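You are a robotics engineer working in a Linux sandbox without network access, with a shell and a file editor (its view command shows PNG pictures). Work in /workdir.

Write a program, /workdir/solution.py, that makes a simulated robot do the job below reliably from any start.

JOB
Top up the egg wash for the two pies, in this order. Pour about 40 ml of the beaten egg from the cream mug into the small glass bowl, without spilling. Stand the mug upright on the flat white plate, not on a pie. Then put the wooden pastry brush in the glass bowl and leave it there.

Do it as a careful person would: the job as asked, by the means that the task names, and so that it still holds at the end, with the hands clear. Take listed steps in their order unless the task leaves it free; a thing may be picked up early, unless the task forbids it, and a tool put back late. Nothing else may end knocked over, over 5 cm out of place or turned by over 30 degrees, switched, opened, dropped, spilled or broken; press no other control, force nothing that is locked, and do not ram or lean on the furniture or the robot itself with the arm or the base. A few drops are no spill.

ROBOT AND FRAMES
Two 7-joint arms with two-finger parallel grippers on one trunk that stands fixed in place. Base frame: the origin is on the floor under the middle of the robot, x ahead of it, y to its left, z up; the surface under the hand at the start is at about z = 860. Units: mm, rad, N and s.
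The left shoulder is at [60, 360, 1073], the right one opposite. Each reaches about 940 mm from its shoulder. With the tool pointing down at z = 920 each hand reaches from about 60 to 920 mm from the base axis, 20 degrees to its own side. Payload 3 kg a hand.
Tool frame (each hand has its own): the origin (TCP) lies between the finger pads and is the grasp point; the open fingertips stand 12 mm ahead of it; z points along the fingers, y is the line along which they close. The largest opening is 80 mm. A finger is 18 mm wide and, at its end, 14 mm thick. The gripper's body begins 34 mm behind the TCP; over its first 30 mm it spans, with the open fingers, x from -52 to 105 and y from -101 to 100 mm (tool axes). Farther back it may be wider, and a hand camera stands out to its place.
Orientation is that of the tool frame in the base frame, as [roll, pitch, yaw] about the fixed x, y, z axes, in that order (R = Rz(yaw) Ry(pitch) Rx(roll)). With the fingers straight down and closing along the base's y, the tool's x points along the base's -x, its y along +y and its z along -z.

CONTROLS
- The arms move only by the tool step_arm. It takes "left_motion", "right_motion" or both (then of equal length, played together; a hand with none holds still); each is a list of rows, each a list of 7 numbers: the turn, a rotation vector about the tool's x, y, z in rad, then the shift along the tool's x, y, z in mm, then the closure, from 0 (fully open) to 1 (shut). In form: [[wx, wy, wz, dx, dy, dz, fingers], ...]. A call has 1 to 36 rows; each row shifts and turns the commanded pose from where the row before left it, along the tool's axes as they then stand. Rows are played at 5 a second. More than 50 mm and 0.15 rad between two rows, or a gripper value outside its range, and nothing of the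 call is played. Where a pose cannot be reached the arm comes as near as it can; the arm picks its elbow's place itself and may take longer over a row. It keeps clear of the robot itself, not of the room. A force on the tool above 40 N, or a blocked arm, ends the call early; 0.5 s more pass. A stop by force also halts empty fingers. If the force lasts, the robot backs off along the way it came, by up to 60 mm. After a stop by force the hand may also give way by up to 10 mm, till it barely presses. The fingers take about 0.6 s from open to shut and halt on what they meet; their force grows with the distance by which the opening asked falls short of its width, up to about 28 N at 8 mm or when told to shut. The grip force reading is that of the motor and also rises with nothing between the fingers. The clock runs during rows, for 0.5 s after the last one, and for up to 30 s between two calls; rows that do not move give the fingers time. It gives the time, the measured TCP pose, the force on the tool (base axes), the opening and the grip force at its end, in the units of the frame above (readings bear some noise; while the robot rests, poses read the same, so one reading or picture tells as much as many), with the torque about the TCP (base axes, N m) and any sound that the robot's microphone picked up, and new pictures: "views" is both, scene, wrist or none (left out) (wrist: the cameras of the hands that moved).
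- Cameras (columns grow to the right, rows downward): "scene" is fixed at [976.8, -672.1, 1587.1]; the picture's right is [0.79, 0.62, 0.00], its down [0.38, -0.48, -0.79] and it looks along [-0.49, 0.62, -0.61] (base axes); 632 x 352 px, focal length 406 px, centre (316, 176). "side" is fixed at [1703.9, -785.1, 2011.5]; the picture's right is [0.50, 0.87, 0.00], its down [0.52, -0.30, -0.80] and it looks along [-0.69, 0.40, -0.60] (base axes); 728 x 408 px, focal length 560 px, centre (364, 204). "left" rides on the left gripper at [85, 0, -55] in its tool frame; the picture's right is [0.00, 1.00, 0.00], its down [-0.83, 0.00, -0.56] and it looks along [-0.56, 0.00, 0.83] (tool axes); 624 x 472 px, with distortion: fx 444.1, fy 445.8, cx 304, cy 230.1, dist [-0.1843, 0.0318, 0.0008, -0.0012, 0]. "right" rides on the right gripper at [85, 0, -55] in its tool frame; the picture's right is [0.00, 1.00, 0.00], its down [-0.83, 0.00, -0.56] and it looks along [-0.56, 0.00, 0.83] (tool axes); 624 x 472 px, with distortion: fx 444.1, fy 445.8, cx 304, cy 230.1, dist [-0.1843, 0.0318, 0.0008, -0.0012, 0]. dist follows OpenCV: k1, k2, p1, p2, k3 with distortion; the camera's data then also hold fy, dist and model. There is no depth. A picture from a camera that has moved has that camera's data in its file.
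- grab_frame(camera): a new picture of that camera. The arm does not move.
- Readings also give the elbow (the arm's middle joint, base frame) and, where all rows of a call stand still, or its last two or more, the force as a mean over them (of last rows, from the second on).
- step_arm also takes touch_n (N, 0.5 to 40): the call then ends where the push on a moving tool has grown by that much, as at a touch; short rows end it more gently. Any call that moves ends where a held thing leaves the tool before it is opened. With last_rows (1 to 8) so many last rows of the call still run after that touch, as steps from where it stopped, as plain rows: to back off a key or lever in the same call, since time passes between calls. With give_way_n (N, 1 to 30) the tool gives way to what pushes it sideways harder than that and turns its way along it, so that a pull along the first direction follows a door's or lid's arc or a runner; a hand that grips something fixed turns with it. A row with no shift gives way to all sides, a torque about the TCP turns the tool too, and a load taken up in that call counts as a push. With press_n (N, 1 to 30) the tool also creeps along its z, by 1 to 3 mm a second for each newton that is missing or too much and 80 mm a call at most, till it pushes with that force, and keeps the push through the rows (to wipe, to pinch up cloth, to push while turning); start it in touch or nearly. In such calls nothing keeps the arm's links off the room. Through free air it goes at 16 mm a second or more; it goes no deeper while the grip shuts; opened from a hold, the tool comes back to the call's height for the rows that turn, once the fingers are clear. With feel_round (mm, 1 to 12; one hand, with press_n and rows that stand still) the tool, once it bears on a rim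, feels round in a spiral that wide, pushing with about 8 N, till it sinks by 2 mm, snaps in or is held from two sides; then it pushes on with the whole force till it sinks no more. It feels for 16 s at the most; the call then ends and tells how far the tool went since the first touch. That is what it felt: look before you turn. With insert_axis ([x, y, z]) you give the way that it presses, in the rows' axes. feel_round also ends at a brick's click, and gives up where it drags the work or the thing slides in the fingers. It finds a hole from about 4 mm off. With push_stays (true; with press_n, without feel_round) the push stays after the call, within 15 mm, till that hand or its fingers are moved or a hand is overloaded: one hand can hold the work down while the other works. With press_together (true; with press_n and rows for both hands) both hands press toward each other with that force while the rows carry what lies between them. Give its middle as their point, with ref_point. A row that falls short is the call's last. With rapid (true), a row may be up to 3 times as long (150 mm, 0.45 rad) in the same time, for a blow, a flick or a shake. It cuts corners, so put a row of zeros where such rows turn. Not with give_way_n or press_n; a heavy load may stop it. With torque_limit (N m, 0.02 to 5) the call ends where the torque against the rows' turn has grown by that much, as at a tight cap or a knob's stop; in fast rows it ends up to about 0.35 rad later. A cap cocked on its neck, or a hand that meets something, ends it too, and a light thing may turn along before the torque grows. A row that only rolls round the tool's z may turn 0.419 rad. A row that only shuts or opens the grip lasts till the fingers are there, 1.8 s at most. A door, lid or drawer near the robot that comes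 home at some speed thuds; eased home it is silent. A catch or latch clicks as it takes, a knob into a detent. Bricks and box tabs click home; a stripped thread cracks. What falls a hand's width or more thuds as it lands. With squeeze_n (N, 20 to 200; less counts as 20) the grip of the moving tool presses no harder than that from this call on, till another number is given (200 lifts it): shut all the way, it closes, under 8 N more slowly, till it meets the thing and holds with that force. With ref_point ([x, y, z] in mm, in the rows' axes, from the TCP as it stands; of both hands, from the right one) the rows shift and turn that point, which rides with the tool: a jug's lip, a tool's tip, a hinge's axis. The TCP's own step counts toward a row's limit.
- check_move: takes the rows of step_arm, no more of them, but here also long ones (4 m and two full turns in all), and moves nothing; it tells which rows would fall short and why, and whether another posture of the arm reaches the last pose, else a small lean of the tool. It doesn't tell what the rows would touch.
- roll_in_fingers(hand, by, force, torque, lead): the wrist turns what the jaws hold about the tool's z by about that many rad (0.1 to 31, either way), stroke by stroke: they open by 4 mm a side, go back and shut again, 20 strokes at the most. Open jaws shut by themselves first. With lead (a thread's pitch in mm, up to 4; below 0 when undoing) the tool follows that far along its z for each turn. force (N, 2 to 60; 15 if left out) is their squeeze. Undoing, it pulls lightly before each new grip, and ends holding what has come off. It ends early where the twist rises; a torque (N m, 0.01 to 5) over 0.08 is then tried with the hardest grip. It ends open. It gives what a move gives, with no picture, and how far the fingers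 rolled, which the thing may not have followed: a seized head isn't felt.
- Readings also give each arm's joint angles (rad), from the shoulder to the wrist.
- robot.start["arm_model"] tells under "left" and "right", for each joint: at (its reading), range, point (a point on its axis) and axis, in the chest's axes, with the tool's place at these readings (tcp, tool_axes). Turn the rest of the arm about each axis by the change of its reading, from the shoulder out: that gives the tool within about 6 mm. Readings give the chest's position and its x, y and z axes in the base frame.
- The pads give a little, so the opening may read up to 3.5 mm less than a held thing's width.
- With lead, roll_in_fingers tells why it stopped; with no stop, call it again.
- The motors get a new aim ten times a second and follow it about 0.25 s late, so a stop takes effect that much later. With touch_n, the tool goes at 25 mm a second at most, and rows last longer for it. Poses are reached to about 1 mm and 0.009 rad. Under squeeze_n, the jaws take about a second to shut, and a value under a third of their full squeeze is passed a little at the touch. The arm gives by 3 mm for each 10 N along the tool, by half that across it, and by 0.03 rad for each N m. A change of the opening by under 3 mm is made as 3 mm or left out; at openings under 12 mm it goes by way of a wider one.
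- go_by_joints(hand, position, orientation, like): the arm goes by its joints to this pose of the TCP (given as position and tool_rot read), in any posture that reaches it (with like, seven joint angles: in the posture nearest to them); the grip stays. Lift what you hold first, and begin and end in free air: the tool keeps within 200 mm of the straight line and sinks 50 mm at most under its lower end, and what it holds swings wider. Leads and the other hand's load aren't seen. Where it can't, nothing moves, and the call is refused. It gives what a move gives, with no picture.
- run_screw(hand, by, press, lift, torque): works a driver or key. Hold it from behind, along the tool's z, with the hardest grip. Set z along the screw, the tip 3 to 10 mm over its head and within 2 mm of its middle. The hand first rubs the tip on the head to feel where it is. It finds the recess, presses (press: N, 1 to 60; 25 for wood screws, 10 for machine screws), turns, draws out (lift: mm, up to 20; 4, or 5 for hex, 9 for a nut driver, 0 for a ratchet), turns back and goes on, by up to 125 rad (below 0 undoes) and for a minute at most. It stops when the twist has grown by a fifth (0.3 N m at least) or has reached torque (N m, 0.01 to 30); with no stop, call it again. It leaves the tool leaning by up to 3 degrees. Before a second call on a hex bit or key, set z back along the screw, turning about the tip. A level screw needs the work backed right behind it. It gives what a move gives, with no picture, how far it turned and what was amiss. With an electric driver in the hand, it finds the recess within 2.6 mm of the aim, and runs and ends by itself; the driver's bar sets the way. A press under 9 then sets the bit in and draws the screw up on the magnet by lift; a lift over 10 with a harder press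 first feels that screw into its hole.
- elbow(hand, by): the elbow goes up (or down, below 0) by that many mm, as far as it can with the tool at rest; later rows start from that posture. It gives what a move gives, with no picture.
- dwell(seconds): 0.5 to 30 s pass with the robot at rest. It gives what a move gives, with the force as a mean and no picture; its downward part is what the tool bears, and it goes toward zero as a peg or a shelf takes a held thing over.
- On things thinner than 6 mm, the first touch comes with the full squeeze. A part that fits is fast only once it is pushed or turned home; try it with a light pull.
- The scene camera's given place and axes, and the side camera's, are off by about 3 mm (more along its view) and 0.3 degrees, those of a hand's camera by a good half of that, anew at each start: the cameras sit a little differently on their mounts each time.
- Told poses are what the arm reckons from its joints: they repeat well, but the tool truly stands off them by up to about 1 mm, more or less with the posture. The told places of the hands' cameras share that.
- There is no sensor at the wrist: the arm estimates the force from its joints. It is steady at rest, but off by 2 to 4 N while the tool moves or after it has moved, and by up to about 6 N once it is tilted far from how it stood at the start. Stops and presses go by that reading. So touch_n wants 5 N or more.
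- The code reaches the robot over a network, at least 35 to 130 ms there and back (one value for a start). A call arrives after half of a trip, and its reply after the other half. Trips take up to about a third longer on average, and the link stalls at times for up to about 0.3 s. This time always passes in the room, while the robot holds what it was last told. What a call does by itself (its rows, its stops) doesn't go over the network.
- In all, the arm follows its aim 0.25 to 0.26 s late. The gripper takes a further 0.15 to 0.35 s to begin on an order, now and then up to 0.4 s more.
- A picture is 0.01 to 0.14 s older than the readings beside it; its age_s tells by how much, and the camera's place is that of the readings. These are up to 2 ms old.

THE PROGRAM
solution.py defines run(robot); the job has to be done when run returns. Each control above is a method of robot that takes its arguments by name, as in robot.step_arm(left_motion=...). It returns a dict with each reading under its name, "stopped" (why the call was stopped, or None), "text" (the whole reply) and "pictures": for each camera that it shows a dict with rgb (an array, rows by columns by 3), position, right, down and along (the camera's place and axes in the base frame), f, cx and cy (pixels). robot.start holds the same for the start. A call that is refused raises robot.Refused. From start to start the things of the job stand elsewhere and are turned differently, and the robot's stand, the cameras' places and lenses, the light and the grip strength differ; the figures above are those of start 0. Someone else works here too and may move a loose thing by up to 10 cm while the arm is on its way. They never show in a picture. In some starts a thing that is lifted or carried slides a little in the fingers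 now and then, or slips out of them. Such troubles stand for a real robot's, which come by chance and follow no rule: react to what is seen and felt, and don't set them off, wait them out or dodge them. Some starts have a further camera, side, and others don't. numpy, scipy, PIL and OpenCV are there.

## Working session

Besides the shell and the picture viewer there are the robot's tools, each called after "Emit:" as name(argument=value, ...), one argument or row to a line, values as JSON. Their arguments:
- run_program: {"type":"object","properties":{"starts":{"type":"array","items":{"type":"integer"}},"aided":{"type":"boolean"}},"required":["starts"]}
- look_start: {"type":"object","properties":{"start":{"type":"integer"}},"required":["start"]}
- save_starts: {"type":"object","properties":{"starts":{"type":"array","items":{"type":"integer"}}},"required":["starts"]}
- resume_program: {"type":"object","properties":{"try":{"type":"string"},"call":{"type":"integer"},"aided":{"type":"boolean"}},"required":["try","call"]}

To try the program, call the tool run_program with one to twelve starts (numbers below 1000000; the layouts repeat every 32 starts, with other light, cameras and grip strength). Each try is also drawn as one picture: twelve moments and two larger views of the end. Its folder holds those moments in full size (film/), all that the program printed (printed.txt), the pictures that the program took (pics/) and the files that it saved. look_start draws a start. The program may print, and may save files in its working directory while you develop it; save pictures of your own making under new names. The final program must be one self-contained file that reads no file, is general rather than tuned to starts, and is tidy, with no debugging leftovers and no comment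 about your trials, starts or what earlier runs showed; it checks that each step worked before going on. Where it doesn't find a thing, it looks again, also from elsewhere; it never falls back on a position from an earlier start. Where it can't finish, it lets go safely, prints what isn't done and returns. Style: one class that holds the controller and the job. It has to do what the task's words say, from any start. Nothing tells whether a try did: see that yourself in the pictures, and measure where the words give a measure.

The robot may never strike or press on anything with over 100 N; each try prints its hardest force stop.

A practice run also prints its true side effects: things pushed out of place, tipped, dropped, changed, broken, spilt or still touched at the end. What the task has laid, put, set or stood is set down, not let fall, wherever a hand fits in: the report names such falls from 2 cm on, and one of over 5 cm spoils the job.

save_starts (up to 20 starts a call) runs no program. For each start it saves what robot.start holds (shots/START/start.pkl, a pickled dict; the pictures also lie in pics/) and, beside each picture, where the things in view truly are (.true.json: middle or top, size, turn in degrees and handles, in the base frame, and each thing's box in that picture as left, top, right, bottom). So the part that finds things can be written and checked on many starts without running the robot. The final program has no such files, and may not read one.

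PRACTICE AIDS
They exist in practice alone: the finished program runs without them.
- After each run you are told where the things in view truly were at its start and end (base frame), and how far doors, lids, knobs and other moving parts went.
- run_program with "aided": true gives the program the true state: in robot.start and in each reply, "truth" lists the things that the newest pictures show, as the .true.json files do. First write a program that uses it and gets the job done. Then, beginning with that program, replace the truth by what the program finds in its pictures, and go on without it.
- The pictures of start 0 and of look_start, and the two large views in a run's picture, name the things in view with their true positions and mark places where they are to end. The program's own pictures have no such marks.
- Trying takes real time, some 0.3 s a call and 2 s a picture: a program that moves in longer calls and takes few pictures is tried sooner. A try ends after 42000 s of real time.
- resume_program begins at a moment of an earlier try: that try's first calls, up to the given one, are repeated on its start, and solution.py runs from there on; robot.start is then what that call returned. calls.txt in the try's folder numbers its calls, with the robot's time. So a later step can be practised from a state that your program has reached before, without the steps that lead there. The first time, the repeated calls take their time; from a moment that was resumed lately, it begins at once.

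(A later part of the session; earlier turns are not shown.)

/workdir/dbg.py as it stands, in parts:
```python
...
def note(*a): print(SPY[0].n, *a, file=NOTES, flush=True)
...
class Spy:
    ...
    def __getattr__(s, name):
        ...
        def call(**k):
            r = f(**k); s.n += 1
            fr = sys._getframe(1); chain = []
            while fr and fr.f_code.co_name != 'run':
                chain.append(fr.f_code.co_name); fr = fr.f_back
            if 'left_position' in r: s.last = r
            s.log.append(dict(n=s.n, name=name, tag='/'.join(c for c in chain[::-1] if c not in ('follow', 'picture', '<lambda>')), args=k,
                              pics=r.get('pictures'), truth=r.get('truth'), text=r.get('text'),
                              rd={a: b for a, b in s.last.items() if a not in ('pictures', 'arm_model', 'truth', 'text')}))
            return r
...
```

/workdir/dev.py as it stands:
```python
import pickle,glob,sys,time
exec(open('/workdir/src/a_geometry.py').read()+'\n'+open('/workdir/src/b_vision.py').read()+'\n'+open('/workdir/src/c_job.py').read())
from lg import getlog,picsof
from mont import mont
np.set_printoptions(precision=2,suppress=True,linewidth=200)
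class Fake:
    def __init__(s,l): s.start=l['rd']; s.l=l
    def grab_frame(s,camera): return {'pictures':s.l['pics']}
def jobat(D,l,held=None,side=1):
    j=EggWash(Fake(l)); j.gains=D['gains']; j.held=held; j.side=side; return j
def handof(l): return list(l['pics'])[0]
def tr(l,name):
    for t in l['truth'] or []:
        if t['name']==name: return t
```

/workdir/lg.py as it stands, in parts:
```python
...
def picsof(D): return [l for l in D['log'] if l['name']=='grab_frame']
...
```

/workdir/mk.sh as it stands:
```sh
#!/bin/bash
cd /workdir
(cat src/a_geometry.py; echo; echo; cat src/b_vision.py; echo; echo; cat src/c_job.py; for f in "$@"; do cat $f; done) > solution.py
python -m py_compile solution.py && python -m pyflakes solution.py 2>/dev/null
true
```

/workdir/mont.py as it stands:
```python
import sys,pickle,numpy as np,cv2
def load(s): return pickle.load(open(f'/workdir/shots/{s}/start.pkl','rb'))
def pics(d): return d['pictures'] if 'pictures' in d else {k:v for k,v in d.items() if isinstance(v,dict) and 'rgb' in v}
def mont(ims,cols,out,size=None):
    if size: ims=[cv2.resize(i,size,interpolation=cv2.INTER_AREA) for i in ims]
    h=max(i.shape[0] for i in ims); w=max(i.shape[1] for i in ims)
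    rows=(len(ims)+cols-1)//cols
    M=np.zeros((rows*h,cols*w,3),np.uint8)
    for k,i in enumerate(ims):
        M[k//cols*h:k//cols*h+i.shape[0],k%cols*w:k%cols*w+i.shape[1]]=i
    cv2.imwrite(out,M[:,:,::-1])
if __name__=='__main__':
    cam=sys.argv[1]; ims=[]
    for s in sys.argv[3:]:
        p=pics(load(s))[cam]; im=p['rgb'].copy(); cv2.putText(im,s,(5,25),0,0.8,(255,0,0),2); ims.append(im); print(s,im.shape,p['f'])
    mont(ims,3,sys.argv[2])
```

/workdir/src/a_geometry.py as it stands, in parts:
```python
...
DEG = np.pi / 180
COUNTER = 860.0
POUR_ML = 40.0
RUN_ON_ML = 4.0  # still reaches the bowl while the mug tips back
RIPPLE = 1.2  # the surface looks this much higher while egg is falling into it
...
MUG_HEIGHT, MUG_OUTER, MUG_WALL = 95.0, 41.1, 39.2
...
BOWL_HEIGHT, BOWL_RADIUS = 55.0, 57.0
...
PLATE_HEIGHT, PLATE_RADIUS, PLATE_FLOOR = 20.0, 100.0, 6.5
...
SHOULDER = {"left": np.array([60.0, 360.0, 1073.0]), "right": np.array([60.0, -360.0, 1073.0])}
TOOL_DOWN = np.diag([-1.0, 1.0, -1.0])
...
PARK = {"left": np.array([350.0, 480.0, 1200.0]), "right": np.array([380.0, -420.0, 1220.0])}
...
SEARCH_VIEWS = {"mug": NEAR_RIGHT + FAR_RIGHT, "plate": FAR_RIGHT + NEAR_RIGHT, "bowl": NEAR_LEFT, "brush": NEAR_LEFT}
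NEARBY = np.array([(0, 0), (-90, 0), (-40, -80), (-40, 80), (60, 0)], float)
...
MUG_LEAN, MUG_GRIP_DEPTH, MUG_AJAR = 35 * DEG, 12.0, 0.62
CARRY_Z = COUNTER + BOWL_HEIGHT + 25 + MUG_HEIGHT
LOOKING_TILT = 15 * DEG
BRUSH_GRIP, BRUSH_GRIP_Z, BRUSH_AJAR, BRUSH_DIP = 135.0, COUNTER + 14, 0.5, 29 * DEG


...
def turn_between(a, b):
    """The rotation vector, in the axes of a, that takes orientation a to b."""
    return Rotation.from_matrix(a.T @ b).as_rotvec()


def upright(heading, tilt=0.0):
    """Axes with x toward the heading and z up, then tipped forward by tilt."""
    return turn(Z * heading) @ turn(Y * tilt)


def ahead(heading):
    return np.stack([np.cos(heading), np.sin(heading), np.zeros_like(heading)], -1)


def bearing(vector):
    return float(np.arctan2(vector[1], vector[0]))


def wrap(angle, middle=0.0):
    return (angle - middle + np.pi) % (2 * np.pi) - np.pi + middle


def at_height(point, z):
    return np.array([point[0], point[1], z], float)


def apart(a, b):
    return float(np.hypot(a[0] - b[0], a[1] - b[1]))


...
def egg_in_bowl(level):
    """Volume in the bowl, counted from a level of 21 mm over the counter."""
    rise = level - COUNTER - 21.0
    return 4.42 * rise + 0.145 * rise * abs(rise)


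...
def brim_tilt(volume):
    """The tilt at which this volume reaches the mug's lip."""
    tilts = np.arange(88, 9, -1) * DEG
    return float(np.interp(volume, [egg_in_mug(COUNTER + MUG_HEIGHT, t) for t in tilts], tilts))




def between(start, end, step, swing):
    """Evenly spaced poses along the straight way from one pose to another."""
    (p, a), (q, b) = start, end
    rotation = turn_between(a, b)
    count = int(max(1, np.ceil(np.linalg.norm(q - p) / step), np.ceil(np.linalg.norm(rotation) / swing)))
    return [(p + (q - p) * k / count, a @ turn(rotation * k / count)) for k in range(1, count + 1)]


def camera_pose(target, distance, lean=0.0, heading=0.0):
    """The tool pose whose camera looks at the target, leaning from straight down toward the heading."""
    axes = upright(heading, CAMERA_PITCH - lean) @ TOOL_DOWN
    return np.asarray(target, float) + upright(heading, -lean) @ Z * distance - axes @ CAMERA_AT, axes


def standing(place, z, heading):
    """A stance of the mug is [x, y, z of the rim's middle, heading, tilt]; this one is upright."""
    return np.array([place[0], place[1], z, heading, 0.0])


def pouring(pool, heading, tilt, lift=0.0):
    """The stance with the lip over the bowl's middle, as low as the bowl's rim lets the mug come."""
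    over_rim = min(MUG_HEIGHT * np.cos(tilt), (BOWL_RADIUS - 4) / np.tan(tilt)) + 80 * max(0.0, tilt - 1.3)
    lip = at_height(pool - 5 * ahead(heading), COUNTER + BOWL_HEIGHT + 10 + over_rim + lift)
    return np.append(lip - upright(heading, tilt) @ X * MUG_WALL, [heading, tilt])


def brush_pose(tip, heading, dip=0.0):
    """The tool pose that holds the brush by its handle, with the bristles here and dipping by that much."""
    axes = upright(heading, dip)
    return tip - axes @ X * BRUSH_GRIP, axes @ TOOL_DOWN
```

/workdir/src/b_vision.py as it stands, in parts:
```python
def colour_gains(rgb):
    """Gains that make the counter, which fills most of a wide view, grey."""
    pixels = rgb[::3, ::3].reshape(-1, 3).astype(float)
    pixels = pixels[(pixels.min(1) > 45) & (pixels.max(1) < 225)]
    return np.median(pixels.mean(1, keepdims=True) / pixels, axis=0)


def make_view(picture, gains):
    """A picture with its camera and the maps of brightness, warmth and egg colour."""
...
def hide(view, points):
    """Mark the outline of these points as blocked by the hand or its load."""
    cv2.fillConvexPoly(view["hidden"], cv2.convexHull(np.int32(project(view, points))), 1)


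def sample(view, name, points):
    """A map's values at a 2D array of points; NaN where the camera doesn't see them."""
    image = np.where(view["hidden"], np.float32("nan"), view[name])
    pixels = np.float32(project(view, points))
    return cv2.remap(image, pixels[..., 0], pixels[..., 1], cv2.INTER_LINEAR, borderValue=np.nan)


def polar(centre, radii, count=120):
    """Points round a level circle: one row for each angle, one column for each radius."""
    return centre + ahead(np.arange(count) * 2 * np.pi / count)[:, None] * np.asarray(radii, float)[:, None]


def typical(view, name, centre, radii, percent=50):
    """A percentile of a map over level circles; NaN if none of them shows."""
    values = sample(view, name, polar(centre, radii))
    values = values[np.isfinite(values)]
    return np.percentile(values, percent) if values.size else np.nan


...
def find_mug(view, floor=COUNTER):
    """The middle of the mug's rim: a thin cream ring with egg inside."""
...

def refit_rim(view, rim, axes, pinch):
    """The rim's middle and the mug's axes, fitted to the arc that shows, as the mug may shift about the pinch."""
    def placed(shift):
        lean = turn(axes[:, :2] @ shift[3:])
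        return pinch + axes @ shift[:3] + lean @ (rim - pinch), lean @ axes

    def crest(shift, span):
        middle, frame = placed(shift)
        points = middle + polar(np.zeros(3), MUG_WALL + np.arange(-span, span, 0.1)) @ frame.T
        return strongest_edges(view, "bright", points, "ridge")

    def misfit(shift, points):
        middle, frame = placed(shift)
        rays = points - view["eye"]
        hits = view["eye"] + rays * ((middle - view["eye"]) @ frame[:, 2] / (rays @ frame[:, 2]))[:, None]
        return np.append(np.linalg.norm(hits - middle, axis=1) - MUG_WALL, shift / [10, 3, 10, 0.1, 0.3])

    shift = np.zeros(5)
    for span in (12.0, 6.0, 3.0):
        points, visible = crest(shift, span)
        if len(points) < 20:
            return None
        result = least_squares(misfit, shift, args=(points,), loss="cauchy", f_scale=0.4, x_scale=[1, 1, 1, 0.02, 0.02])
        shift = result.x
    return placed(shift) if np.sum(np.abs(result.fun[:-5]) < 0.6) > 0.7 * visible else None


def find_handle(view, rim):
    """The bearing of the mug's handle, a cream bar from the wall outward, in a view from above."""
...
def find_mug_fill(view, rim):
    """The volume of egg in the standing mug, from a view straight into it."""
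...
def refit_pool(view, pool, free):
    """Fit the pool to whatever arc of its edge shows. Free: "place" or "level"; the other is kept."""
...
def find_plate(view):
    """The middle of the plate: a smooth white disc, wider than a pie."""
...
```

```bash
cd /workdir; python - <<'E'
s=open('src/a_geometry.py').read()
s=s.replace('RUN_ON_ML = 4.0','RUN_ON_ML = 3.0')
s=s.replace('''BRUSH_GRIP, BRUSH_GRIP_Z, BRUSH_AJAR, BRUSH_DIP = 135.0, COUNTER + 14, 0.5, 29 * DEG
''','''BRUSH_GRIP, BRUSH_AJAR = np.array([-115.0, 0.0, 6.0]), 0.5
BRUSH_HEADING, BRUSH_DIP = -90 * DEG, 30 * DEG
''')
s=s.replace("return tip - axes @ X * BRUSH_GRIP, axes @ TOOL_DOWN","return tip + axes @ BRUSH_GRIP, axes @ TOOL_DOWN")
s=s.replace('''def brush_pose(''','''def tip_in(pool):
    """Where the brush's tip lies when its handle rests on the bowl's rim."""
    return at_height(pool + 31 * ahead(BRUSH_HEADING), COUNTER + 14)


def brush_pose(''')
open('src/a_geometry.py','w').write(s)
s=open('src/b_vision.py').read()
s=s.replace('''def refit_rim(view, rim, axes, pinch):
    """The rim's middle and the mug's axes, fitted to the arc that shows, as the mug may shift about the pinch."""''','''def refit_rim(view, rim, axes, pinch):
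    """The middle of the held mug's rim, fitted to the arc that shows; the mug may shift and lean in the pinch."""''')
s=s.replace("return placed(shift) if np.sum(np.abs(result.fun[:-5]) < 0.6) > 0.7 * visible else None","return placed(shift)[0] if np.sum(np.abs(result.fun[:-5]) < 0.6) > 0.7 * visible else None")
s+='''

def find_leaning_brush(view, pool):
    """The bearing of a wooden handle that rises from the bowl over its rim."""
    headings, reach = np.arange(180) * 2 * DEG, np.arange(58.0, 105.0, 3.0)
    rise = COUNTER + BOWL_HEIGHT + 6 + (reach - BOWL_RADIUS + 4) * np.tan(BRUSH_DIP)
    line = at_height(pool, 0) + ahead(headings)[:, None] * reach[:, None] + rise[:, None] * Z
    core, left, right = (sample(view, "warm", line + ahead(headings + np.pi / 2)[:, None] * offset)
                         for offset in (0, 12, -12))
    share = np.mean((core > 0.14) & (core > np.fmax(left, right) + 0.06), axis=1)
    return headings[gaussian_filter1d(share, 1.0, mode="wrap").argmax()] if share.max() > 0.5 else None
'''
open('src/b_vision.py','w').write(s)
E
cat > src/c_job.py <<'E'
FINDERS = {"mug": find_mug, "bowl": find_pool, "plate": find_plate, "brush": find_brush}


class EggWash:
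    """The controller and the job. The right hand works the mug, the left hand the brush."""

    def __init__(self, robot):
        self.robot = robot
        self.readings = robot.start
        self.closure = {"left": 0.0, "right": 0.0}
        self.gains = {}  # colour balance of each hand's camera
        self.seen = {}  # where each thing was last seen
        self.held = None  # "mug", "brush" or nothing
        self.rest = None  # where the held thing was taken from
        self.side = 1  # the side of the mug that is pinched
        self.sag = 0.0  # how far the mug has slid down in the fingers
        self.regrips = 0
        self.fill = None  # the volume in the mug when it was taken
        self.first_level = None  # the egg's level in the bowl before pouring
        self.level_error = None  # what the right camera reads above that

    # Arms

    def pose(self, hand):
        return (np.array(self.readings[hand + "_position"], float),
                Rotation.from_euler("xyz", self.readings[hand + "_tool_rot"]).as_matrix())

    def gap(self, hand):
        return self.readings[hand + "_finger_gap"]

    def rows(self, hand, poses):
        steps = zip([self.pose(hand), *poses], poses)
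        rows = [[*turn_between(a, b), *(a.T @ (q - p)), self.closure[hand]] for (p, a), (q, b) in steps]
        return {hand + "_motion": np.array(rows).tolist()}

    def reaches(self, hand, poses):
        try:
            return hand + " hand would fall short" not in self.robot.check_move(**self.rows(hand, poses))
        except self.robot.Refused:
            return False

    def follow(self, hand, poses, **options):
        """Play closely spaced poses. Only a move that feels its way (touch_n) may end early."""
        for first in range(0, len(poses), 36):
            part = poses[first:first + 36]
            self.readings = self.robot.step_arm(**self.rows(hand, part), **options)
            if self.held and self.closure[hand] == 1.0 and self.gap(hand) < 2.5:
                lost, self.held = self.held, None
                raise RuntimeError(f"the {lost} slipped out of the fingers")
            if self.readings["stopped"]:
                if "touch_n" in options:
                    return
                raise RuntimeError(f"the {hand} arm was stopped: {self.readings['stopped']}")
            (p, a), (q, b) = self.pose(hand), part[-1]
            if np.linalg.norm(q - p) > 12 or np.linalg.norm(turn_between(a, b)) > 0.05:
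                raise RuntimeError(f"the {hand} arm fell short of {q.round()}")

    def move(self, hand, pose, step=35.0, **options):
        self.follow(hand, between(self.pose(hand), pose, step, 0.1), **options)

    def lower(self, hand, pose):
        """Feel the way down to a pose. A touch counts once a second try gets no further."""
        for _ in range(4):
            before = self.pose(hand)[0][2]
            self.move(hand, pose, 5.0, touch_n=6)
            after = self.pose(hand)[0][2]
            if after < pose[0][2] + 1.5 or before - after < 1.5:
                break
        return after - pose[0][2]

    def rise(self, hand, z):
        position, axes = self.pose(hand)
        if position[2] < z - 5:
            self.move(hand, (at_height(position, z), axes), 15.0)

    def set_fingers(self, hand, closure):
        self.closure[hand] = closure
        self.readings = self.robot.step_arm(**{hand + "_motion": [[0, 0, 0, 0, 0, 0, closure]] * 3})

    def wait(self, seconds):
        self.readings = self.robot.dwell(seconds=seconds)

    def get_clear(self, hand):
        """Lift the empty hand over everything. The right wrist turns back the way it came."""
        if hand == "right" and self.stance()[3] > 300 * DEG:
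            self.carry(standing(SHOULDER[hand] + [480, 130, 0], 1130, 330 * DEG),
                       standing(SHOULDER[hand] + [400, 100, 0], 1150, 200 * DEG), step=35.0, swing=0.1)
        self.rise(hand, COUNTER + 190)
        self.closure[hand] = 0.0

    def park(self, hand):
        if np.linalg.norm(self.pose(hand)[0] - PARK[hand]) > 20:
            self.get_clear(hand)
            self.move(hand, (PARK[hand], TOOL_DOWN))

    # Looking

    def picture(self, hand):
        picture = self.robot.grab_frame(camera=hand)["pictures"][hand]
        if hand not in self.gains:
            self.gains[hand] = colour_gains(picture["rgb"])
        return make_view(picture, self.gains[hand])

    def look(self, hand):
        """A view from the hand's camera, with its fingers and its load masked."""
        view = self.picture(hand)
        position, axes = self.pose(hand)
        shapes = [[[x, sign * (self.gap(hand) / 2 + y), z] for x in (-12, 12) for y, z in outline]
                  for outline in FINGER_OUTLINES for sign in (-1, 1)]
        if self.held == "brush":
            shapes.append([[x, y, z] for x in (-20, 82) for y in (-9, 9) for z in (0, 14)])
        for corners in shapes:
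            hide(view, position + np.array(corners) @ axes.T)
        if self.held == "mug":
            stance = self.stance()
            rings = np.vstack([polar(Z * z, [MUG_OUTER + 1.5], 24)[:, 0] for z in (1, -MUG_HEIGHT)])
            hide(view, stance[:3] + rings @ upright(*stance[3:]).T)
        return view

    def search(self, hand, name):
        """Look over the counter with an empty hand, first where the thing was last seen."""
        views = SEARCH_VIEWS[name]
        if name in self.seen:
            views = [(self.seen[name], 420, lean, 0.0) for lean in (0.05, 0.4)] + views
        self.get_clear(hand)
        for target, *aim in views:
            pose = camera_pose(at_height(target, COUNTER), *aim)
            if self.reaches(hand, [pose]):
                self.move(hand, pose)
                found = FINDERS[name](self.look(hand))
                if found is not None:
                    self.seen[name] = found
                    return found
        raise RuntimeError(f"the {name} is nowhere in sight")

    def home_in(self, hand, name, go_to, tolerance):
        """Go to a thing and look again, until it lies where it is expected. Returns the last view."""
        for _ in range(5):
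            for offset in NEARBY if self.held else NEARBY[:1]:
                aim = np.append(self.seen[name][:2] + offset, self.seen[name][2:])
                go_to(aim)
                view = self.look(hand)
                found = FINDERS[name](view)
                if found is not None:
                    self.seen[name] = found
                    if apart(found, aim) < tolerance:
                        return view
                    break
            else:
                if self.held:
                    raise RuntimeError(f"the {name} is gone from its place")
                self.search(hand, name)
        raise RuntimeError(f"the {name} doesn't stay in one place")

    def inspect_bowl(self):
        self.park("right")
        self.search("left", "bowl")
        return self.home_in("left", "bowl", lambda pool: self.move("left", camera_pose(pool, 260, 0, -0.5)), 10.0)

    # The mug in the right hand

    def tool_for(self, stance):
        axes = upright(*stance[3:])
        pinch = [0, self.side * (MUG_WALL - 0.7), self.sag - MUG_GRIP_DEPTH]
        return stance[:3] + axes @ pinch, axes @ upright(np.pi, MUG_LEAN) @ TOOL_DOWN

    def stance(self):
        """The stance of a mug that is held in the right hand as it is now."""
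        position, tool = self.pose("right")
        pinch, grip = self.tool_for(np.zeros(5))
        axes = tool @ grip.T
        heading = wrap(bearing(axes[:, 1]) - np.pi / 2, 270 * DEG)
        return np.append(position - axes @ pinch, [heading, np.arctan2(-axes[2, 0], axes[2, 2])])

    def way(self, stances, step, swing):
        """Tool poses along the way through these stances."""
        poses = []
        for start, end in zip([self.stance(), *stances], stances):
            change = end - start
            count = int(np.ceil(max(np.linalg.norm(change[:3]) / step, np.linalg.norm(change[3:]) / swing, 1)))
            poses += [self.tool_for(start + change * k / count) for k in range(1, count + 1)]
        return poses

    def can_carry(self, *stances):
        return self.reaches("right", self.way(stances, 150.0, 0.5))

    def carry(self, *stances, step=20.0, swing=0.08):
        self.follow("right", self.way(stances, step, swing))

    def choose_pinch(self, rim, handle):
        """Set the side to pinch and return the hand's heading, with the handle off the hand and the lip."""
        options = []
        for side in (1, -1):
            for offset in np.arange(55, 166, 11) * DEG:
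                heading = wrap(handle + side * offset, 220 * DEG)
                if abs(heading - 220 * DEG) <= 70 * DEG:
                    options.append((abs(offset - 100 * DEG) + 0.4 * abs(heading - 225 * DEG), side, heading))
        for _, side, heading in sorted(options):
            self.side = side
            if self.can_carry(*[standing(rim, z, heading) for z in (CARRY_Z, rim[2], CARRY_Z)]):
                return heading
        raise RuntimeError("the mug is out of reach")

    def take_mug(self):
        self.search("right", "mug")
        view = self.home_in("right", "mug", lambda rim: self.move("right", camera_pose(rim, 190, 0, 0.3)), 8.0)
        rim = self.seen["mug"]
        handle, self.fill = find_handle(view, rim), find_mug_fill(view, rim)
        if handle is None or self.fill is None:
            raise RuntimeError("the mug's handle or filling can't be made out")
        heading = self.choose_pinch(rim, handle)
        self.closure["right"] = MUG_AJAR
        self.carry(standing(rim, CARRY_Z, heading), step=30.0, swing=0.1)
        rim = find_mug(self.look("right"))
        if rim is None or apart(rim, self.seen["mug"]) > 10:
            raise RuntimeError("the mug is no longer under the hand")
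        self.rest = standing(rim, rim[2], heading)
        self.carry(standing(rim, rim[2] + 32, heading))
        if self.lower("right", self.tool_for(self.rest)) > 4:
            raise RuntimeError("the fingers met something over the mug's wall")
        self.set_fingers("right", 1.0)
        inside = typical(self.picture("right"), "warm", rim, np.arange(10, 36, 5))
        note("inside", round(inside, 3), self.gap("right"))
        if not (3 < self.gap("right") < 10 and inside > 0.08):
            raise RuntimeError("the fingers didn't close on the mug's wall")
        self.held = "mug"
        self.carry(standing(rim, CARRY_Z, heading), step=10.0)

    def measure_sag(self):
        """See how far the mug has slid down, so that further moves allow for it."""
        stance = self.stance()
        axes = upright(*stance[3:])
        rim = refit_rim(self.picture("right"), stance[:3], axes, self.pose("right")[0])
        slide = 0.0 if rim is None else (stance[:3] - rim) @ axes[:, 2]
        note("rim", None if rim is None else axes.T @ (rim - stance[:3]), self.sag)
        if 5 < slide < 20:
            self.sag += slide

    def set_mug_down(self, rest):
        """Lower the mug till it stands, let go and lift the hand off."""
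        self.carry(standing(rest, rest[2] + 25, rest[3]))
        if self.lower("right", self.tool_for(standing(rest, rest[2] - 8, rest[3]))) > 28:
            raise RuntimeError("something is in the way under the mug")
        self.set_fingers("right", MUG_AJAR)
        self.held, self.sag, self.seen["mug"] = None, 0.0, rest[:3]
        self.carry(standing(rest, rest[2] + 40, rest[3]), step=10.0)

    # Step 1: pour

    def poured(self, level):
        return egg_in_bowl(level) - egg_in_bowl(self.first_level)

    def pouring_heading(self, pool):
        for heading in np.array([360, 345, 375, 330, 390, 315, 300]) * DEG:
            if self.can_carry(*[pouring(pool, heading, tilt * DEG) for tilt in (15, 50, 85)]):
                return heading
        raise RuntimeError("the bowl is out of reach")

    def look_into_bowl(self, pool):
        self.heading = self.pouring_heading(pool)
        self.carry(pouring(pool, self.heading, LOOKING_TILT, 15))
        self.wait(1.0)

    def pour(self):
        self.inspect_bowl()
        if self.first_level is None:
            self.first_level = self.seen["bowl"][2]
        self.park("left")
        self.search("right", "plate")
        self.take_mug()
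        tilt = brim_tilt(self.fill) - 5 * DEG
        for _ in range(5):
            self.home_in("right", "bowl", self.look_into_bowl, 6.0)
            if self.level_error is None:
                self.level_error = self.seen["bowl"][2] - self.first_level
            pool = self.seen["bowl"] - Z * self.level_error
            note("pool", pool, self.poured(pool[2]), self.level_error, self.fill)
            self.measure_sag()
            if self.poured(pool[2]) > POUR_ML - 5:
                print(f"Poured {self.poured(pool[2]):.0f} ml.")
                return
            if self.sag > 9 and self.regrips < 2:
                self.regrips += 1
                raise RuntimeError("the mug has slid too far down in the fingers")
            tilt = self.trickle(pool, self.stance()[3], tilt) - 4 * DEG
        raise RuntimeError("too little egg has reached the bowl")

    def trickle(self, pool, heading, tilt):
        """Tip the mug on from this tilt in small steps, watching the egg rise. Returns the last tilt."""
        def arc(start, end):
            return [pouring(pool, heading, t) for t in np.linspace(start, end, 7)[1:]]

        self.carry(*arc(LOOKING_TILT, tilt))
        self.wait(1.0)
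        surface = refit_pool(self.look("right"), pool, "place")
        note("base", surface, tilt / DEG)
        if surface is not None and apart(surface, pool) < 10:
            before = amount = self.poured(pool[2])
            while amount + min(RUN_ON_ML, amount - before) < POUR_ML and tilt < 88 * DEG:
                tilt += np.clip((POUR_ML - amount) / 20, 0.4, 1.0) * DEG
                self.carry(pouring(pool, heading, tilt))
                surface = refit_pool(self.look("right"), surface, "level")
                if surface is None:
                    break
                amount = self.poured(surface[2] - RIPPLE)
                note("  t %.1f tilt %.1f real %.1f amount %.1f" % (self.readings["time"], tilt / DEG, self.stance()[4] / DEG, amount))
        self.carry(*arc(tilt, LOOKING_TILT), swing=0.14)
        return tilt

    # Step 2: the mug onto the plate

    def spot_on(self, plate):
        """The stance on the plate's flat middle, as near the centre as the arm reaches."""
        outward = wrap(bearing(plate - SHOULDER["right"]), 360 * DEG)
        for short in range(0, 41, 8):
            for swing in np.array([10, 0, 20, -10, -25]) * DEG:
                rest = standing(plate - short * ahead(outward), COUNTER + PLATE_FLOOR + MUG_HEIGHT,
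                                outward + self.side * swing)
                if self.can_carry(standing(rest, CARRY_Z, rest[3]), rest):
                    return rest
        raise RuntimeError("the plate is out of reach")

    def hover_over_plate(self, plate):
        rest = self.spot_on(plate)
        self.carry(standing(rest, CARRY_Z, rest[3]))

    def straighten_mug(self):
        stance = self.stance()
        stance[2] = max(stance[2], CARRY_Z + 10)
        self.carry(stance, standing(stance, CARRY_Z, stance[3]))

    def stand_mug(self):
        if not self.held:
            if apart(self.search("right", "plate"), self.search("right", "mug")) < 50:
                return
            self.take_mug()
        self.straighten_mug()
        self.home_in("right", "plate", self.hover_over_plate, 8.0)
        self.measure_sag()
        rest = self.spot_on(self.seen["plate"])
        self.set_mug_down(rest)
        self.carry(standing(rest[:3] - 20 * ahead(rest[3]), CARRY_Z + 20, rest[3]))
        view = self.look("right")
        rim, plate = find_mug(view, COUNTER + PLATE_FLOOR), find_plate(view)
        note("end", rim, plate, rest)
        if rim is None or plate is None or apart(rim, plate) > 50:
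            raise RuntimeError("the mug isn't seen standing on the plate")

    # Step 3: the brush into the bowl

    def hover_over_brush(self, brush):
        self.closure["left"] = BRUSH_AJAR
        self.move("left", brush_pose(brush[:3] + 110 * Z - 20 * ahead(brush[3]), brush[3]))

    def take_brush(self):
        self.search("left", "brush")
        self.home_in("left", "brush", self.hover_over_brush, 6.0)
        brush = self.seen["brush"]
        self.rest = brush_pose(brush[:3], brush[3])
        self.move("left", brush_pose(brush[:3] + 30 * Z, brush[3]))
        if self.lower("left", self.rest) > 6:
            raise RuntimeError("the hand met something over the brush")
        self.set_fingers("left", 1.0)
        note("brush gap", self.gap("left"), self.pose("left")[0], self.readings["left_ft_force"])
        if not 6 < self.gap("left") < 18:
            raise RuntimeError("the fingers didn't close on the brush's handle")
        self.held = "brush"
        self.look("left")
        self.rise("left", COUNTER + 90)
        self.look("left")

    def hover_over_bowl(self, pool):
        self.move("left", brush_pose(tip_in(pool) + 90 * Z + 60 * ahead(BRUSH_HEADING), BRUSH_HEADING, BRUSH_DIP), 25.0)

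    def brush_is_in_bowl(self):
        """Views from above and from the side have to show the handle at the same bearing."""
        bearings = []
        for lean in (0.0, 0.5):
            self.move("left", camera_pose(self.seen["bowl"], 300, lean, -0.2))
            bearings.append(find_leaning_brush(self.look("left"), self.seen["bowl"]))
        note("leaning", bearings)
        return None not in bearings and abs(wrap(bearings[0] - bearings[1])) < 15 * DEG

    def place_brush(self):
        self.park("right")
        if "brush" in self.seen and self.brush_is_in_bowl():
            return
        self.inspect_bowl()
        note("top level", self.seen["bowl"], self.poured(self.seen["bowl"][2]))
        self.take_brush()
        self.home_in("left", "bowl", self.hover_over_bowl, 10.0)
        note("bowl", self.seen["bowl"])
        tip = tip_in(self.seen["bowl"])
        self.move("left", brush_pose(tip + 65 * Z - 20 * ahead(BRUSH_HEADING), BRUSH_HEADING, BRUSH_DIP), 20.0)
        self.look("left")
        short = self.lower("left", brush_pose(tip, BRUSH_HEADING, BRUSH_DIP))
        note("short", short, self.readings["left_ft_force"])
        if short > 15:
            raise RuntimeError("the brush met something over the bowl")
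        self.look("left")
        self.set_fingers("left", BRUSH_AJAR)
        self.held = None
        self.get_clear("left")
        if not self.brush_is_in_bowl():
            raise RuntimeError("the brush isn't seen lying in the bowl")

    # The job

    def let_go(self):
        """Put what is held back where it came from, and free the hands."""
        if self.held == "mug":
            self.straighten_mug()
            self.carry(standing(self.rest, CARRY_Z, self.rest[3]))
            self.set_mug_down(self.rest)
        elif self.held == "brush":
            self.rise("left", COUNTER + 160)
            self.move("left", (self.rest[0] + 90 * Z, self.rest[1]), 25.0)
            self.lower("left", self.rest)
        self.held, self.sag = None, 0.0
        for hand, ajar in (("right", MUG_AJAR), ("left", BRUSH_AJAR)):
            if self.closure[hand] == 1.0:
                self.set_fingers(hand, ajar)
            self.rise(hand, COUNTER + 140)

    def attempt(self, name, action, tries):
        for _ in range(tries):
            try:
                action()
                return True
            except (RuntimeError, self.robot.Refused) as trouble:
                print(f"Trouble with {name}: {trouble}.")
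                if action != self.let_go:
                    self.attempt("letting go", self.let_go, 3)
        return False

    def withdraw(self):
        self.park("right")
        self.park("left")

    def run(self):
        steps = [("pouring 40 ml of egg into the bowl", self.pour),
                 ("standing the mug on the plate", self.stand_mug),
                 ("putting the brush in the bowl", self.place_brush)]
        while steps and self.attempt(*steps[0], 6):
            steps.pop(0)
        if not self.held:
            self.attempt("withdrawing the hands", self.withdraw, 2)
        print("Not done: " + "; ".join(name for name, _ in steps) + "." if steps else "All done.")


def run(robot):
    EggWash(robot).run()
E
python - <<'E'
s=open('/workdir/src/c_job.py').read()
s=s.replace('''        self.heading = self.pouring_heading(pool)
        self.carry(pouring(pool, self.heading, LOOKING_TILT, 15))
''','''        self.carry(pouring(pool, self.pouring_heading(pool), LOOKING_TILT, 15))
''')
open('/workdir/src/c_job.py','w').write(s)
s=open('/workdir/dbg.py').read()
s=s.replace("while fr and fr.f_code.co_name != 'run':","while fr and fr.f_code.co_name != 'run':").replace("('follow', 'picture', '<lambda>')","('follow', 'picture', '<lambda>', 'attempt')")
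open('/workdir/dbg.py','w').write(s)
E
./mk.sh dbg.py; cat > t4.py <<'E'
from dev import *
for run in sorted(glob.glob('runs/014_*')):
    D=pickle.load(open(run+'/log.pkl','rb')); P=[l for l in picsof(D) if l['tag']=='place_brush/look']
    if not P: continue
    l=P[-1]; b=np.array(tr(l,'glass bowl')['centre']); 
    l0=[l for l in picsof(D) if l['tag']=='place_brush/home_in/look'][0]
    print(run,find_leaning_brush(jobat(D,l).look('left'),b),find_leaning_brush(jobat(D,l0).look('left'),b))
E
python t4.py
```

```text
runs/014_start13 1.6057029118347832 None
runs/014_start14 1.6755160819145565 None
runs/014_start15 1.6057029118347832 None
runs/014_start17 1.710422666954443 None
runs/014_start18 1.6755160819145565 None
runs/014_start19 1.6057029118347832 None
runs/014_start20 1.5707963267948966 None
runs/014_start21 1.6406094968746698 None
runs/014_start22 1.6057029118347832 None
```

Emit:
run_program(
  starts=[16,23,24,25,26,27,28,29],
  aided=true,
)

```text
start 16: the program ran to its end; ended at 134 s after 120 calls; force stops 0; side effects: none; picture: runs/015_start16/film.png
truly, at the start (base frame, mm): mug middle [383.0, -198.0, 907.0], turned -73.0 degrees; glass bowl middle [471.0, 117.0, 887.0], turned 90.0 degrees; side plate middle [799.0, -87.0, 870.0], turned -109.0 degrees; pastry brush middle [371.0, 1.0, 869.0], turned -87.0 degrees; meat pie middle [547.0, -292.0, 881.0], turned 90.0 degrees; fork middle [491.0, 209.0, 866.0], turned -38.0 degrees; rolling pin middle [659.0, 230.0, 881.0], turned -15.0 degrees; flour bag middle [627.0, -521.0, 946.0], turned 134.0 degrees; meat pie middle [548.0, -72.0, 881.0], turned 90.0 degrees; frying pan middle [721.0, 545.0, 903.0], turned 70.0 degrees; dough ball middle [588.0, -633.0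, 884.0]
truly, at the end (base frame, mm): mug middle [810.0, -72.0, 914.0], turned 97.0 degrees; glass bowl middle [471.0, 116.0, 887.0], turned 90.0 degrees; side plate middle [799.0, -87.0, 870.0], turned -109.0 degrees; pastry brush middle [473.0, 164.0, 919.0], turned -89.0 degrees; flour bag middle [627.0, -521.0, 946.0], turned 134.0 degrees; meat pie middle [547.0, -292.0, 881.0], turned 90.0 degrees; dough ball middle [588.0, -633.0, 884.0]
Poured 43 ml.
All done.

start 23: the program ran to its end; ended at 135 s after 119 calls; force stops 0; side effects: none; picture: runs/015_start23/film.png
truly, at the start (base frame, mm): mug middle [314.0, -180.0, 907.0], turned -82.0 degrees; glass bowl middle [421.0, 117.0, 887.0], turned 90.0 degrees; side plate middle [852.0, -22.0, 870.0], turned 162.0 degrees; pastry brush middle [321.0, 1.0, 869.0], turned -87.0 degrees; rolling pin middle [609.0, 230.0, 881.0], turned -15.0 degrees; fork middle [441.0, 209.0, 866.0], turned -38.0 degrees; meat pie middle [497.0, -292.0, 881.0], turned 90.0 degrees; flour bag middle [577.0, -521.0, 946.0], turned 134.0 degrees; frying pan middle [671.0, 545.0, 903.0], turned 70.0 degrees; meat pie middle [498.0, -72.0, 881.0], turned 90.0 degrees
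truly, at the end (base frame, mm): mug middle [845.0, -10.0, 914.0], turned 116.0 degrees; glass bowl middle [421.0, 117.0, 887.0], turned 90.0 degrees; side plate middle [852.0, -22.0, 870.0], turned 162.0 degrees; pastry brush middle [422.0, 165.0, 919.0], turned -90.0 degrees; flour bag middle [577.0, -521.0, 946.0], turned 134.0 degrees; meat pie middle [497.0, -292.0, 881.0], turned 90.0 degrees; dough ball middle [538.0, -633.0, 884.0]; frying pan middle [671.0, 545.0, 903.0], turned 70.0 degrees; fork middle [441.0, 209.0, 866.0], turned -38.0 degrees
Poured 39 ml.
All done.

start 24: the program ran to its end; ended at 132 s after 118 calls; force stops 0; side effects: none; picture: runs/015_start24/film.png
truly, at the start (base frame, mm): mug middle [326.0, -237.0, 907.0], turned 57.0 degrees; glass bowl middle [421.0, 117.0, 887.0], turned 90.0 degrees; side plate middle [871.0, -128.0, 870.0], turned -33.0 degrees; pastry brush middle [321.0, 1.0, 869.0], turned -87.0 degrees; meat pie middle [497.0, -292.0, 881.0], turned 90.0 degrees; flour bag middle [577.0, -521.0, 946.0], turned 134.0 degrees; rolling pin middle [609.0, 230.0, 881.0], turned -15.0 degrees; fork middle [441.0, 209.0, 866.0], turned -38.0 degrees; meat pie middle [498.0, -72.0, 881.0], turned 90.0 degrees; pastry trimmings middle [662.0, -606.0, 876.0]; dough ball middle [538.0, -633.0, 884.0]; frying pan middle [671.0, 545.0, 903.0], turned 70.0 degrees
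truly, at the end (base frame, mm): mug middle [877.0, -142.0, 914.0], turned -73.0 degrees; glass bowl middle [421.0, 117.0, 887.0], turned 90.0 degrees; side plate middle [871.0, -128.0, 870.0], turned -33.0 degrees; pastry brush middle [422.0, 165.0, 919.0], turned -91.0 degrees; flour bag middle [577.0, -521.0, 946.0], turned 134.0 degrees; meat pie middle [497.0, -292.0, 881.0], turned 90.0 degrees; dough ball middle [538.0, -633.0, 884.0]; frying pan middle [671.0, 545.0, 903.0], turned 70.0 degrees; fork middle [441.0, 209.0, 866.0], turned -38.0 degrees
Poured 41 ml.
All done.

start 25: the program ran to its end; ended at 135 s after 119 calls; force stops 0; side effects: none; picture: runs/015_start25/film.png
truly, at the start (base frame, mm): mug middle [322.0, -216.0, 907.0], turned 13.0 degrees; glass bowl middle [421.0, 67.0, 887.0], turned 90.0 degrees; side plate middle [763.0, -136.0, 870.0], turned 164.0 degrees; pastry brush middle [321.0, -49.0, 869.0], turned -87.0 degrees; rolling pin middle [609.0, 180.0, 881.0], turned -15.0 degrees; meat pie middle [497.0, -342.0, 881.0], turned 90.0 degrees; flour bag middle [577.0, -571.0, 946.0], turned 134.0 degrees; fork middle [441.0, 159.0, 866.0], turned -38.0 degrees; meat pie middle [498.0, -122.0, 881.0], turned 90.0 degrees; frying pan middle [671.0, 495.0, 903.0], turned 70.0 degrees
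truly, at the end (base frame, mm): mug middle [763.0, -122.0, 914.0], turned 103.0 degrees; glass bowl middle [421.0, 67.0, 887.0], turned 90.0 degrees; side plate middle [763.0, -136.0, 870.0], turned 164.0 degrees; pastry brush middle [421.0, 116.0, 919.0], turned -90.0 degrees; meat pie middle [497.0, -342.0, 881.0], turned 90.0 degrees; flour bag middle [577.0, -571.0, 946.0], turned 134.0 degrees; frying pan middle [671.0, 495.0, 903.0], turned 70.0 degrees
Poured 44 ml.
All done.

start 26: the program ran to its end; ended at 137 s after 116 calls; force stops 0; side effects: none; picture: runs/015_start26/film.png
truly, at the start (base frame, mm): mug middle [322.0, -264.0, 907.0], turned -109.0 degrees; glass bowl middle [421.0, 67.0, 887.0], turned 90.0 degrees; side plate middle [785.0, -171.0, 870.0], turned 81.0 degrees; pastry brush middle [321.0, -49.0, 869.0], turned -87.0 degrees; meat pie middle [497.0, -342.0, 881.0], turned 90.0 degrees; flour bag middle [577.0, -571.0, 946.0], turned 134.0 degrees; fork middle [441.0, 159.0, 866.0], turned -38.0 degrees; meat pie middle [498.0, -122.0, 881.0], turned 90.0 degrees; rolling pin middle [609.0, 180.0, 881.0], turned -15.0 degrees; dough ball middle [538.0, -683.0, 884.0]; pastry trimmings middle [662.0, -656.0, 876.0]
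truly, at the end (base frame, mm): mug middle [786.0, -157.0, 914.0], turned 106.0 degrees; glass bowl middle [421.0, 67.0, 887.0], turned 90.0 degrees; side plate middle [785.0, -171.0, 870.0], turned 81.0 degrees; pastry brush middle [423.0, 116.0, 920.0], turned -89.0 degrees; meat pie middle [497.0, -342.0, 881.0], turned 90.0 degrees; flour bag middle [577.0, -571.0, 946.0], turned 134.0 degrees; frying pan middle [671.0, 495.0, 903.0], turned 70.0 degrees
Poured 37 ml.
All done.

start 27: the program ran to its end; ended at 138 s after 116 calls; force stops 0; side effects: none; picture: runs/015_start27/film.png
truly, at the start (base frame, mm): mug middle [311.0, -229.0, 907.0], turned 93.0 degrees; glass bowl middle [421.0, 67.0, 887.0], turned 90.0 degrees; side plate middle [764.0, -261.0, 870.0], turned 156.0 degrees; pastry brush middle [321.0, -49.0, 869.0], turned -87.0 degrees; meat pie middle [497.0, -342.0, 881.0], turned 90.0 degrees; meat pie middle [498.0, -122.0, 881.0], turned 90.0 degrees; flour bag middle [577.0, -571.0, 946.0], turned 134.0 degrees; fork middle [441.0, 159.0, 866.0], turned -38.0 degrees; rolling pin middle [609.0, 180.0, 881.0], turned -15.0 degrees
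truly, at the end (base frame, mm): mug middle [770.0, -274.0, 914.0], turned -76.0 degrees; glass bowl middle [421.0, 67.0, 887.0], turned 90.0 degrees; side plate middle [764.0, -261.0, 870.0], turned 157.0 degrees; pastry brush middle [421.0, 115.0, 919.0], turned -90.0 degrees; meat pie middle [497.0, -342.0, 881.0], turned 90.0 degrees; flour bag middle [577.0, -571.0, 946.0], turned 134.0 degrees; frying pan middle [671.0, 495.0, 903.0], turned 70.0 degrees
Poured 42 ml.
All done.

start 28: the program ran to its end; ended at 173 s after 157 calls; force stops 0; side effects: none; picture: runs/015_start28/film.png
truly, at the start (base frame, mm): mug middle [362.0, -301.0, 907.0], turned 82.0 degrees; glass bowl middle [471.0, 167.0, 887.0], turned 90.0 degrees; side plate middle [768.0, 55.0, 870.0], turned 102.0 degrees; pastry brush middle [371.0, 51.0, 869.0], turned -87.0 degrees; rolling pin middle [659.0, 280.0, 881.0], turned -15.0 degrees; meat pie middle [547.0, -242.0, 881.0], turned 90.0 degrees; flour bag middle [627.0, -471.0, 946.0], turned 134.0 degrees; fork middle [491.0, 259.0, 866.0], turned -38.0 degrees; frying pan middle [721.0, 595.0, 903.0], turned 70.0 degrees; meat pie middle [548.0, -22.0, 881.0], turned 90.0 degrees
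truly, at the end (base frame, mm): mug middle [786.0, 56.0, 914.0], turned -54.0 degrees; glass bowl middle [471.0, 167.0, 887.0], turned 90.0 degrees; side plate middle [768.0, 55.0, 870.0], turned 102.0 degrees; pastry brush middle [472.0, 215.0, 919.0], turned -91.0 degrees; flour bag middle [627.0, -471.0, 946.0], turned 134.0 degrees; meat pie middle [547.0, -242.0, 881.0], turned 90.0 degrees; dough ball middle [588.0, -583.0, 884.0]; fork middle [491.0, 259.0, 866.0], turned -38.0 degrees
Trouble with pouring 40 ml of egg into the bowl: the mug slipped out of the fingers.
Poured 40 ml.
All done.

start 29: the program ran to its end; ended at 127 s after 114 calls; force stops 0; side effects: none; picture: runs/015_start29/film.png
truly, at the start (base frame, mm): mug middle [328.0, -181.0, 907.0], turned -128.0 degrees; glass bowl middle [421.0, 167.0, 887.0], turned 90.0 degrees; side plate middle [827.0, -69.0, 870.0], turned 178.0 degrees; pastry brush middle [321.0, 51.0, 869.0], turned -87.0 degrees; rolling pin middle [609.0, 280.0, 881.0], turned -15.0 degrees; meat pie middle [497.0, -242.0, 881.0], turned 90.0 degrees; meat pie middle [498.0, -22.0, 881.0], turned 90.0 degrees; fork middle [441.0, 259.0, 866.0], turned -38.0 degrees; flour bag middle [577.0, -471.0, 946.0], turned 134.0 degrees; frying pan middle [671.0, 595.0, 903.0], turned 70.0 degrees
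truly, at the end (base frame, mm): mug middle [829.0, -53.0, 914.0], turned 87.0 degrees; glass bowl middle [421.0, 167.0, 887.0], turned 90.0 degrees; side plate middle [827.0, -69.0, 870.0], turned 178.0 degrees; pastry brush middle [421.0, 215.0, 919.0], turned -90.0 degrees; flour bag middle [577.0, -471.0, 946.0], turned 134.0 degrees; meat pie middle [497.0, -242.0, 881.0], turned 90.0 degrees; dough ball middle [538.0, -583.0, 884.0]; fork middle [441.0, 259.0, 866.0], turned -38.0 degrees; frying pan middle [671.0, 595.0, 903.0], turned 70.0 degrees
Poured 36 ml.
All done.
```

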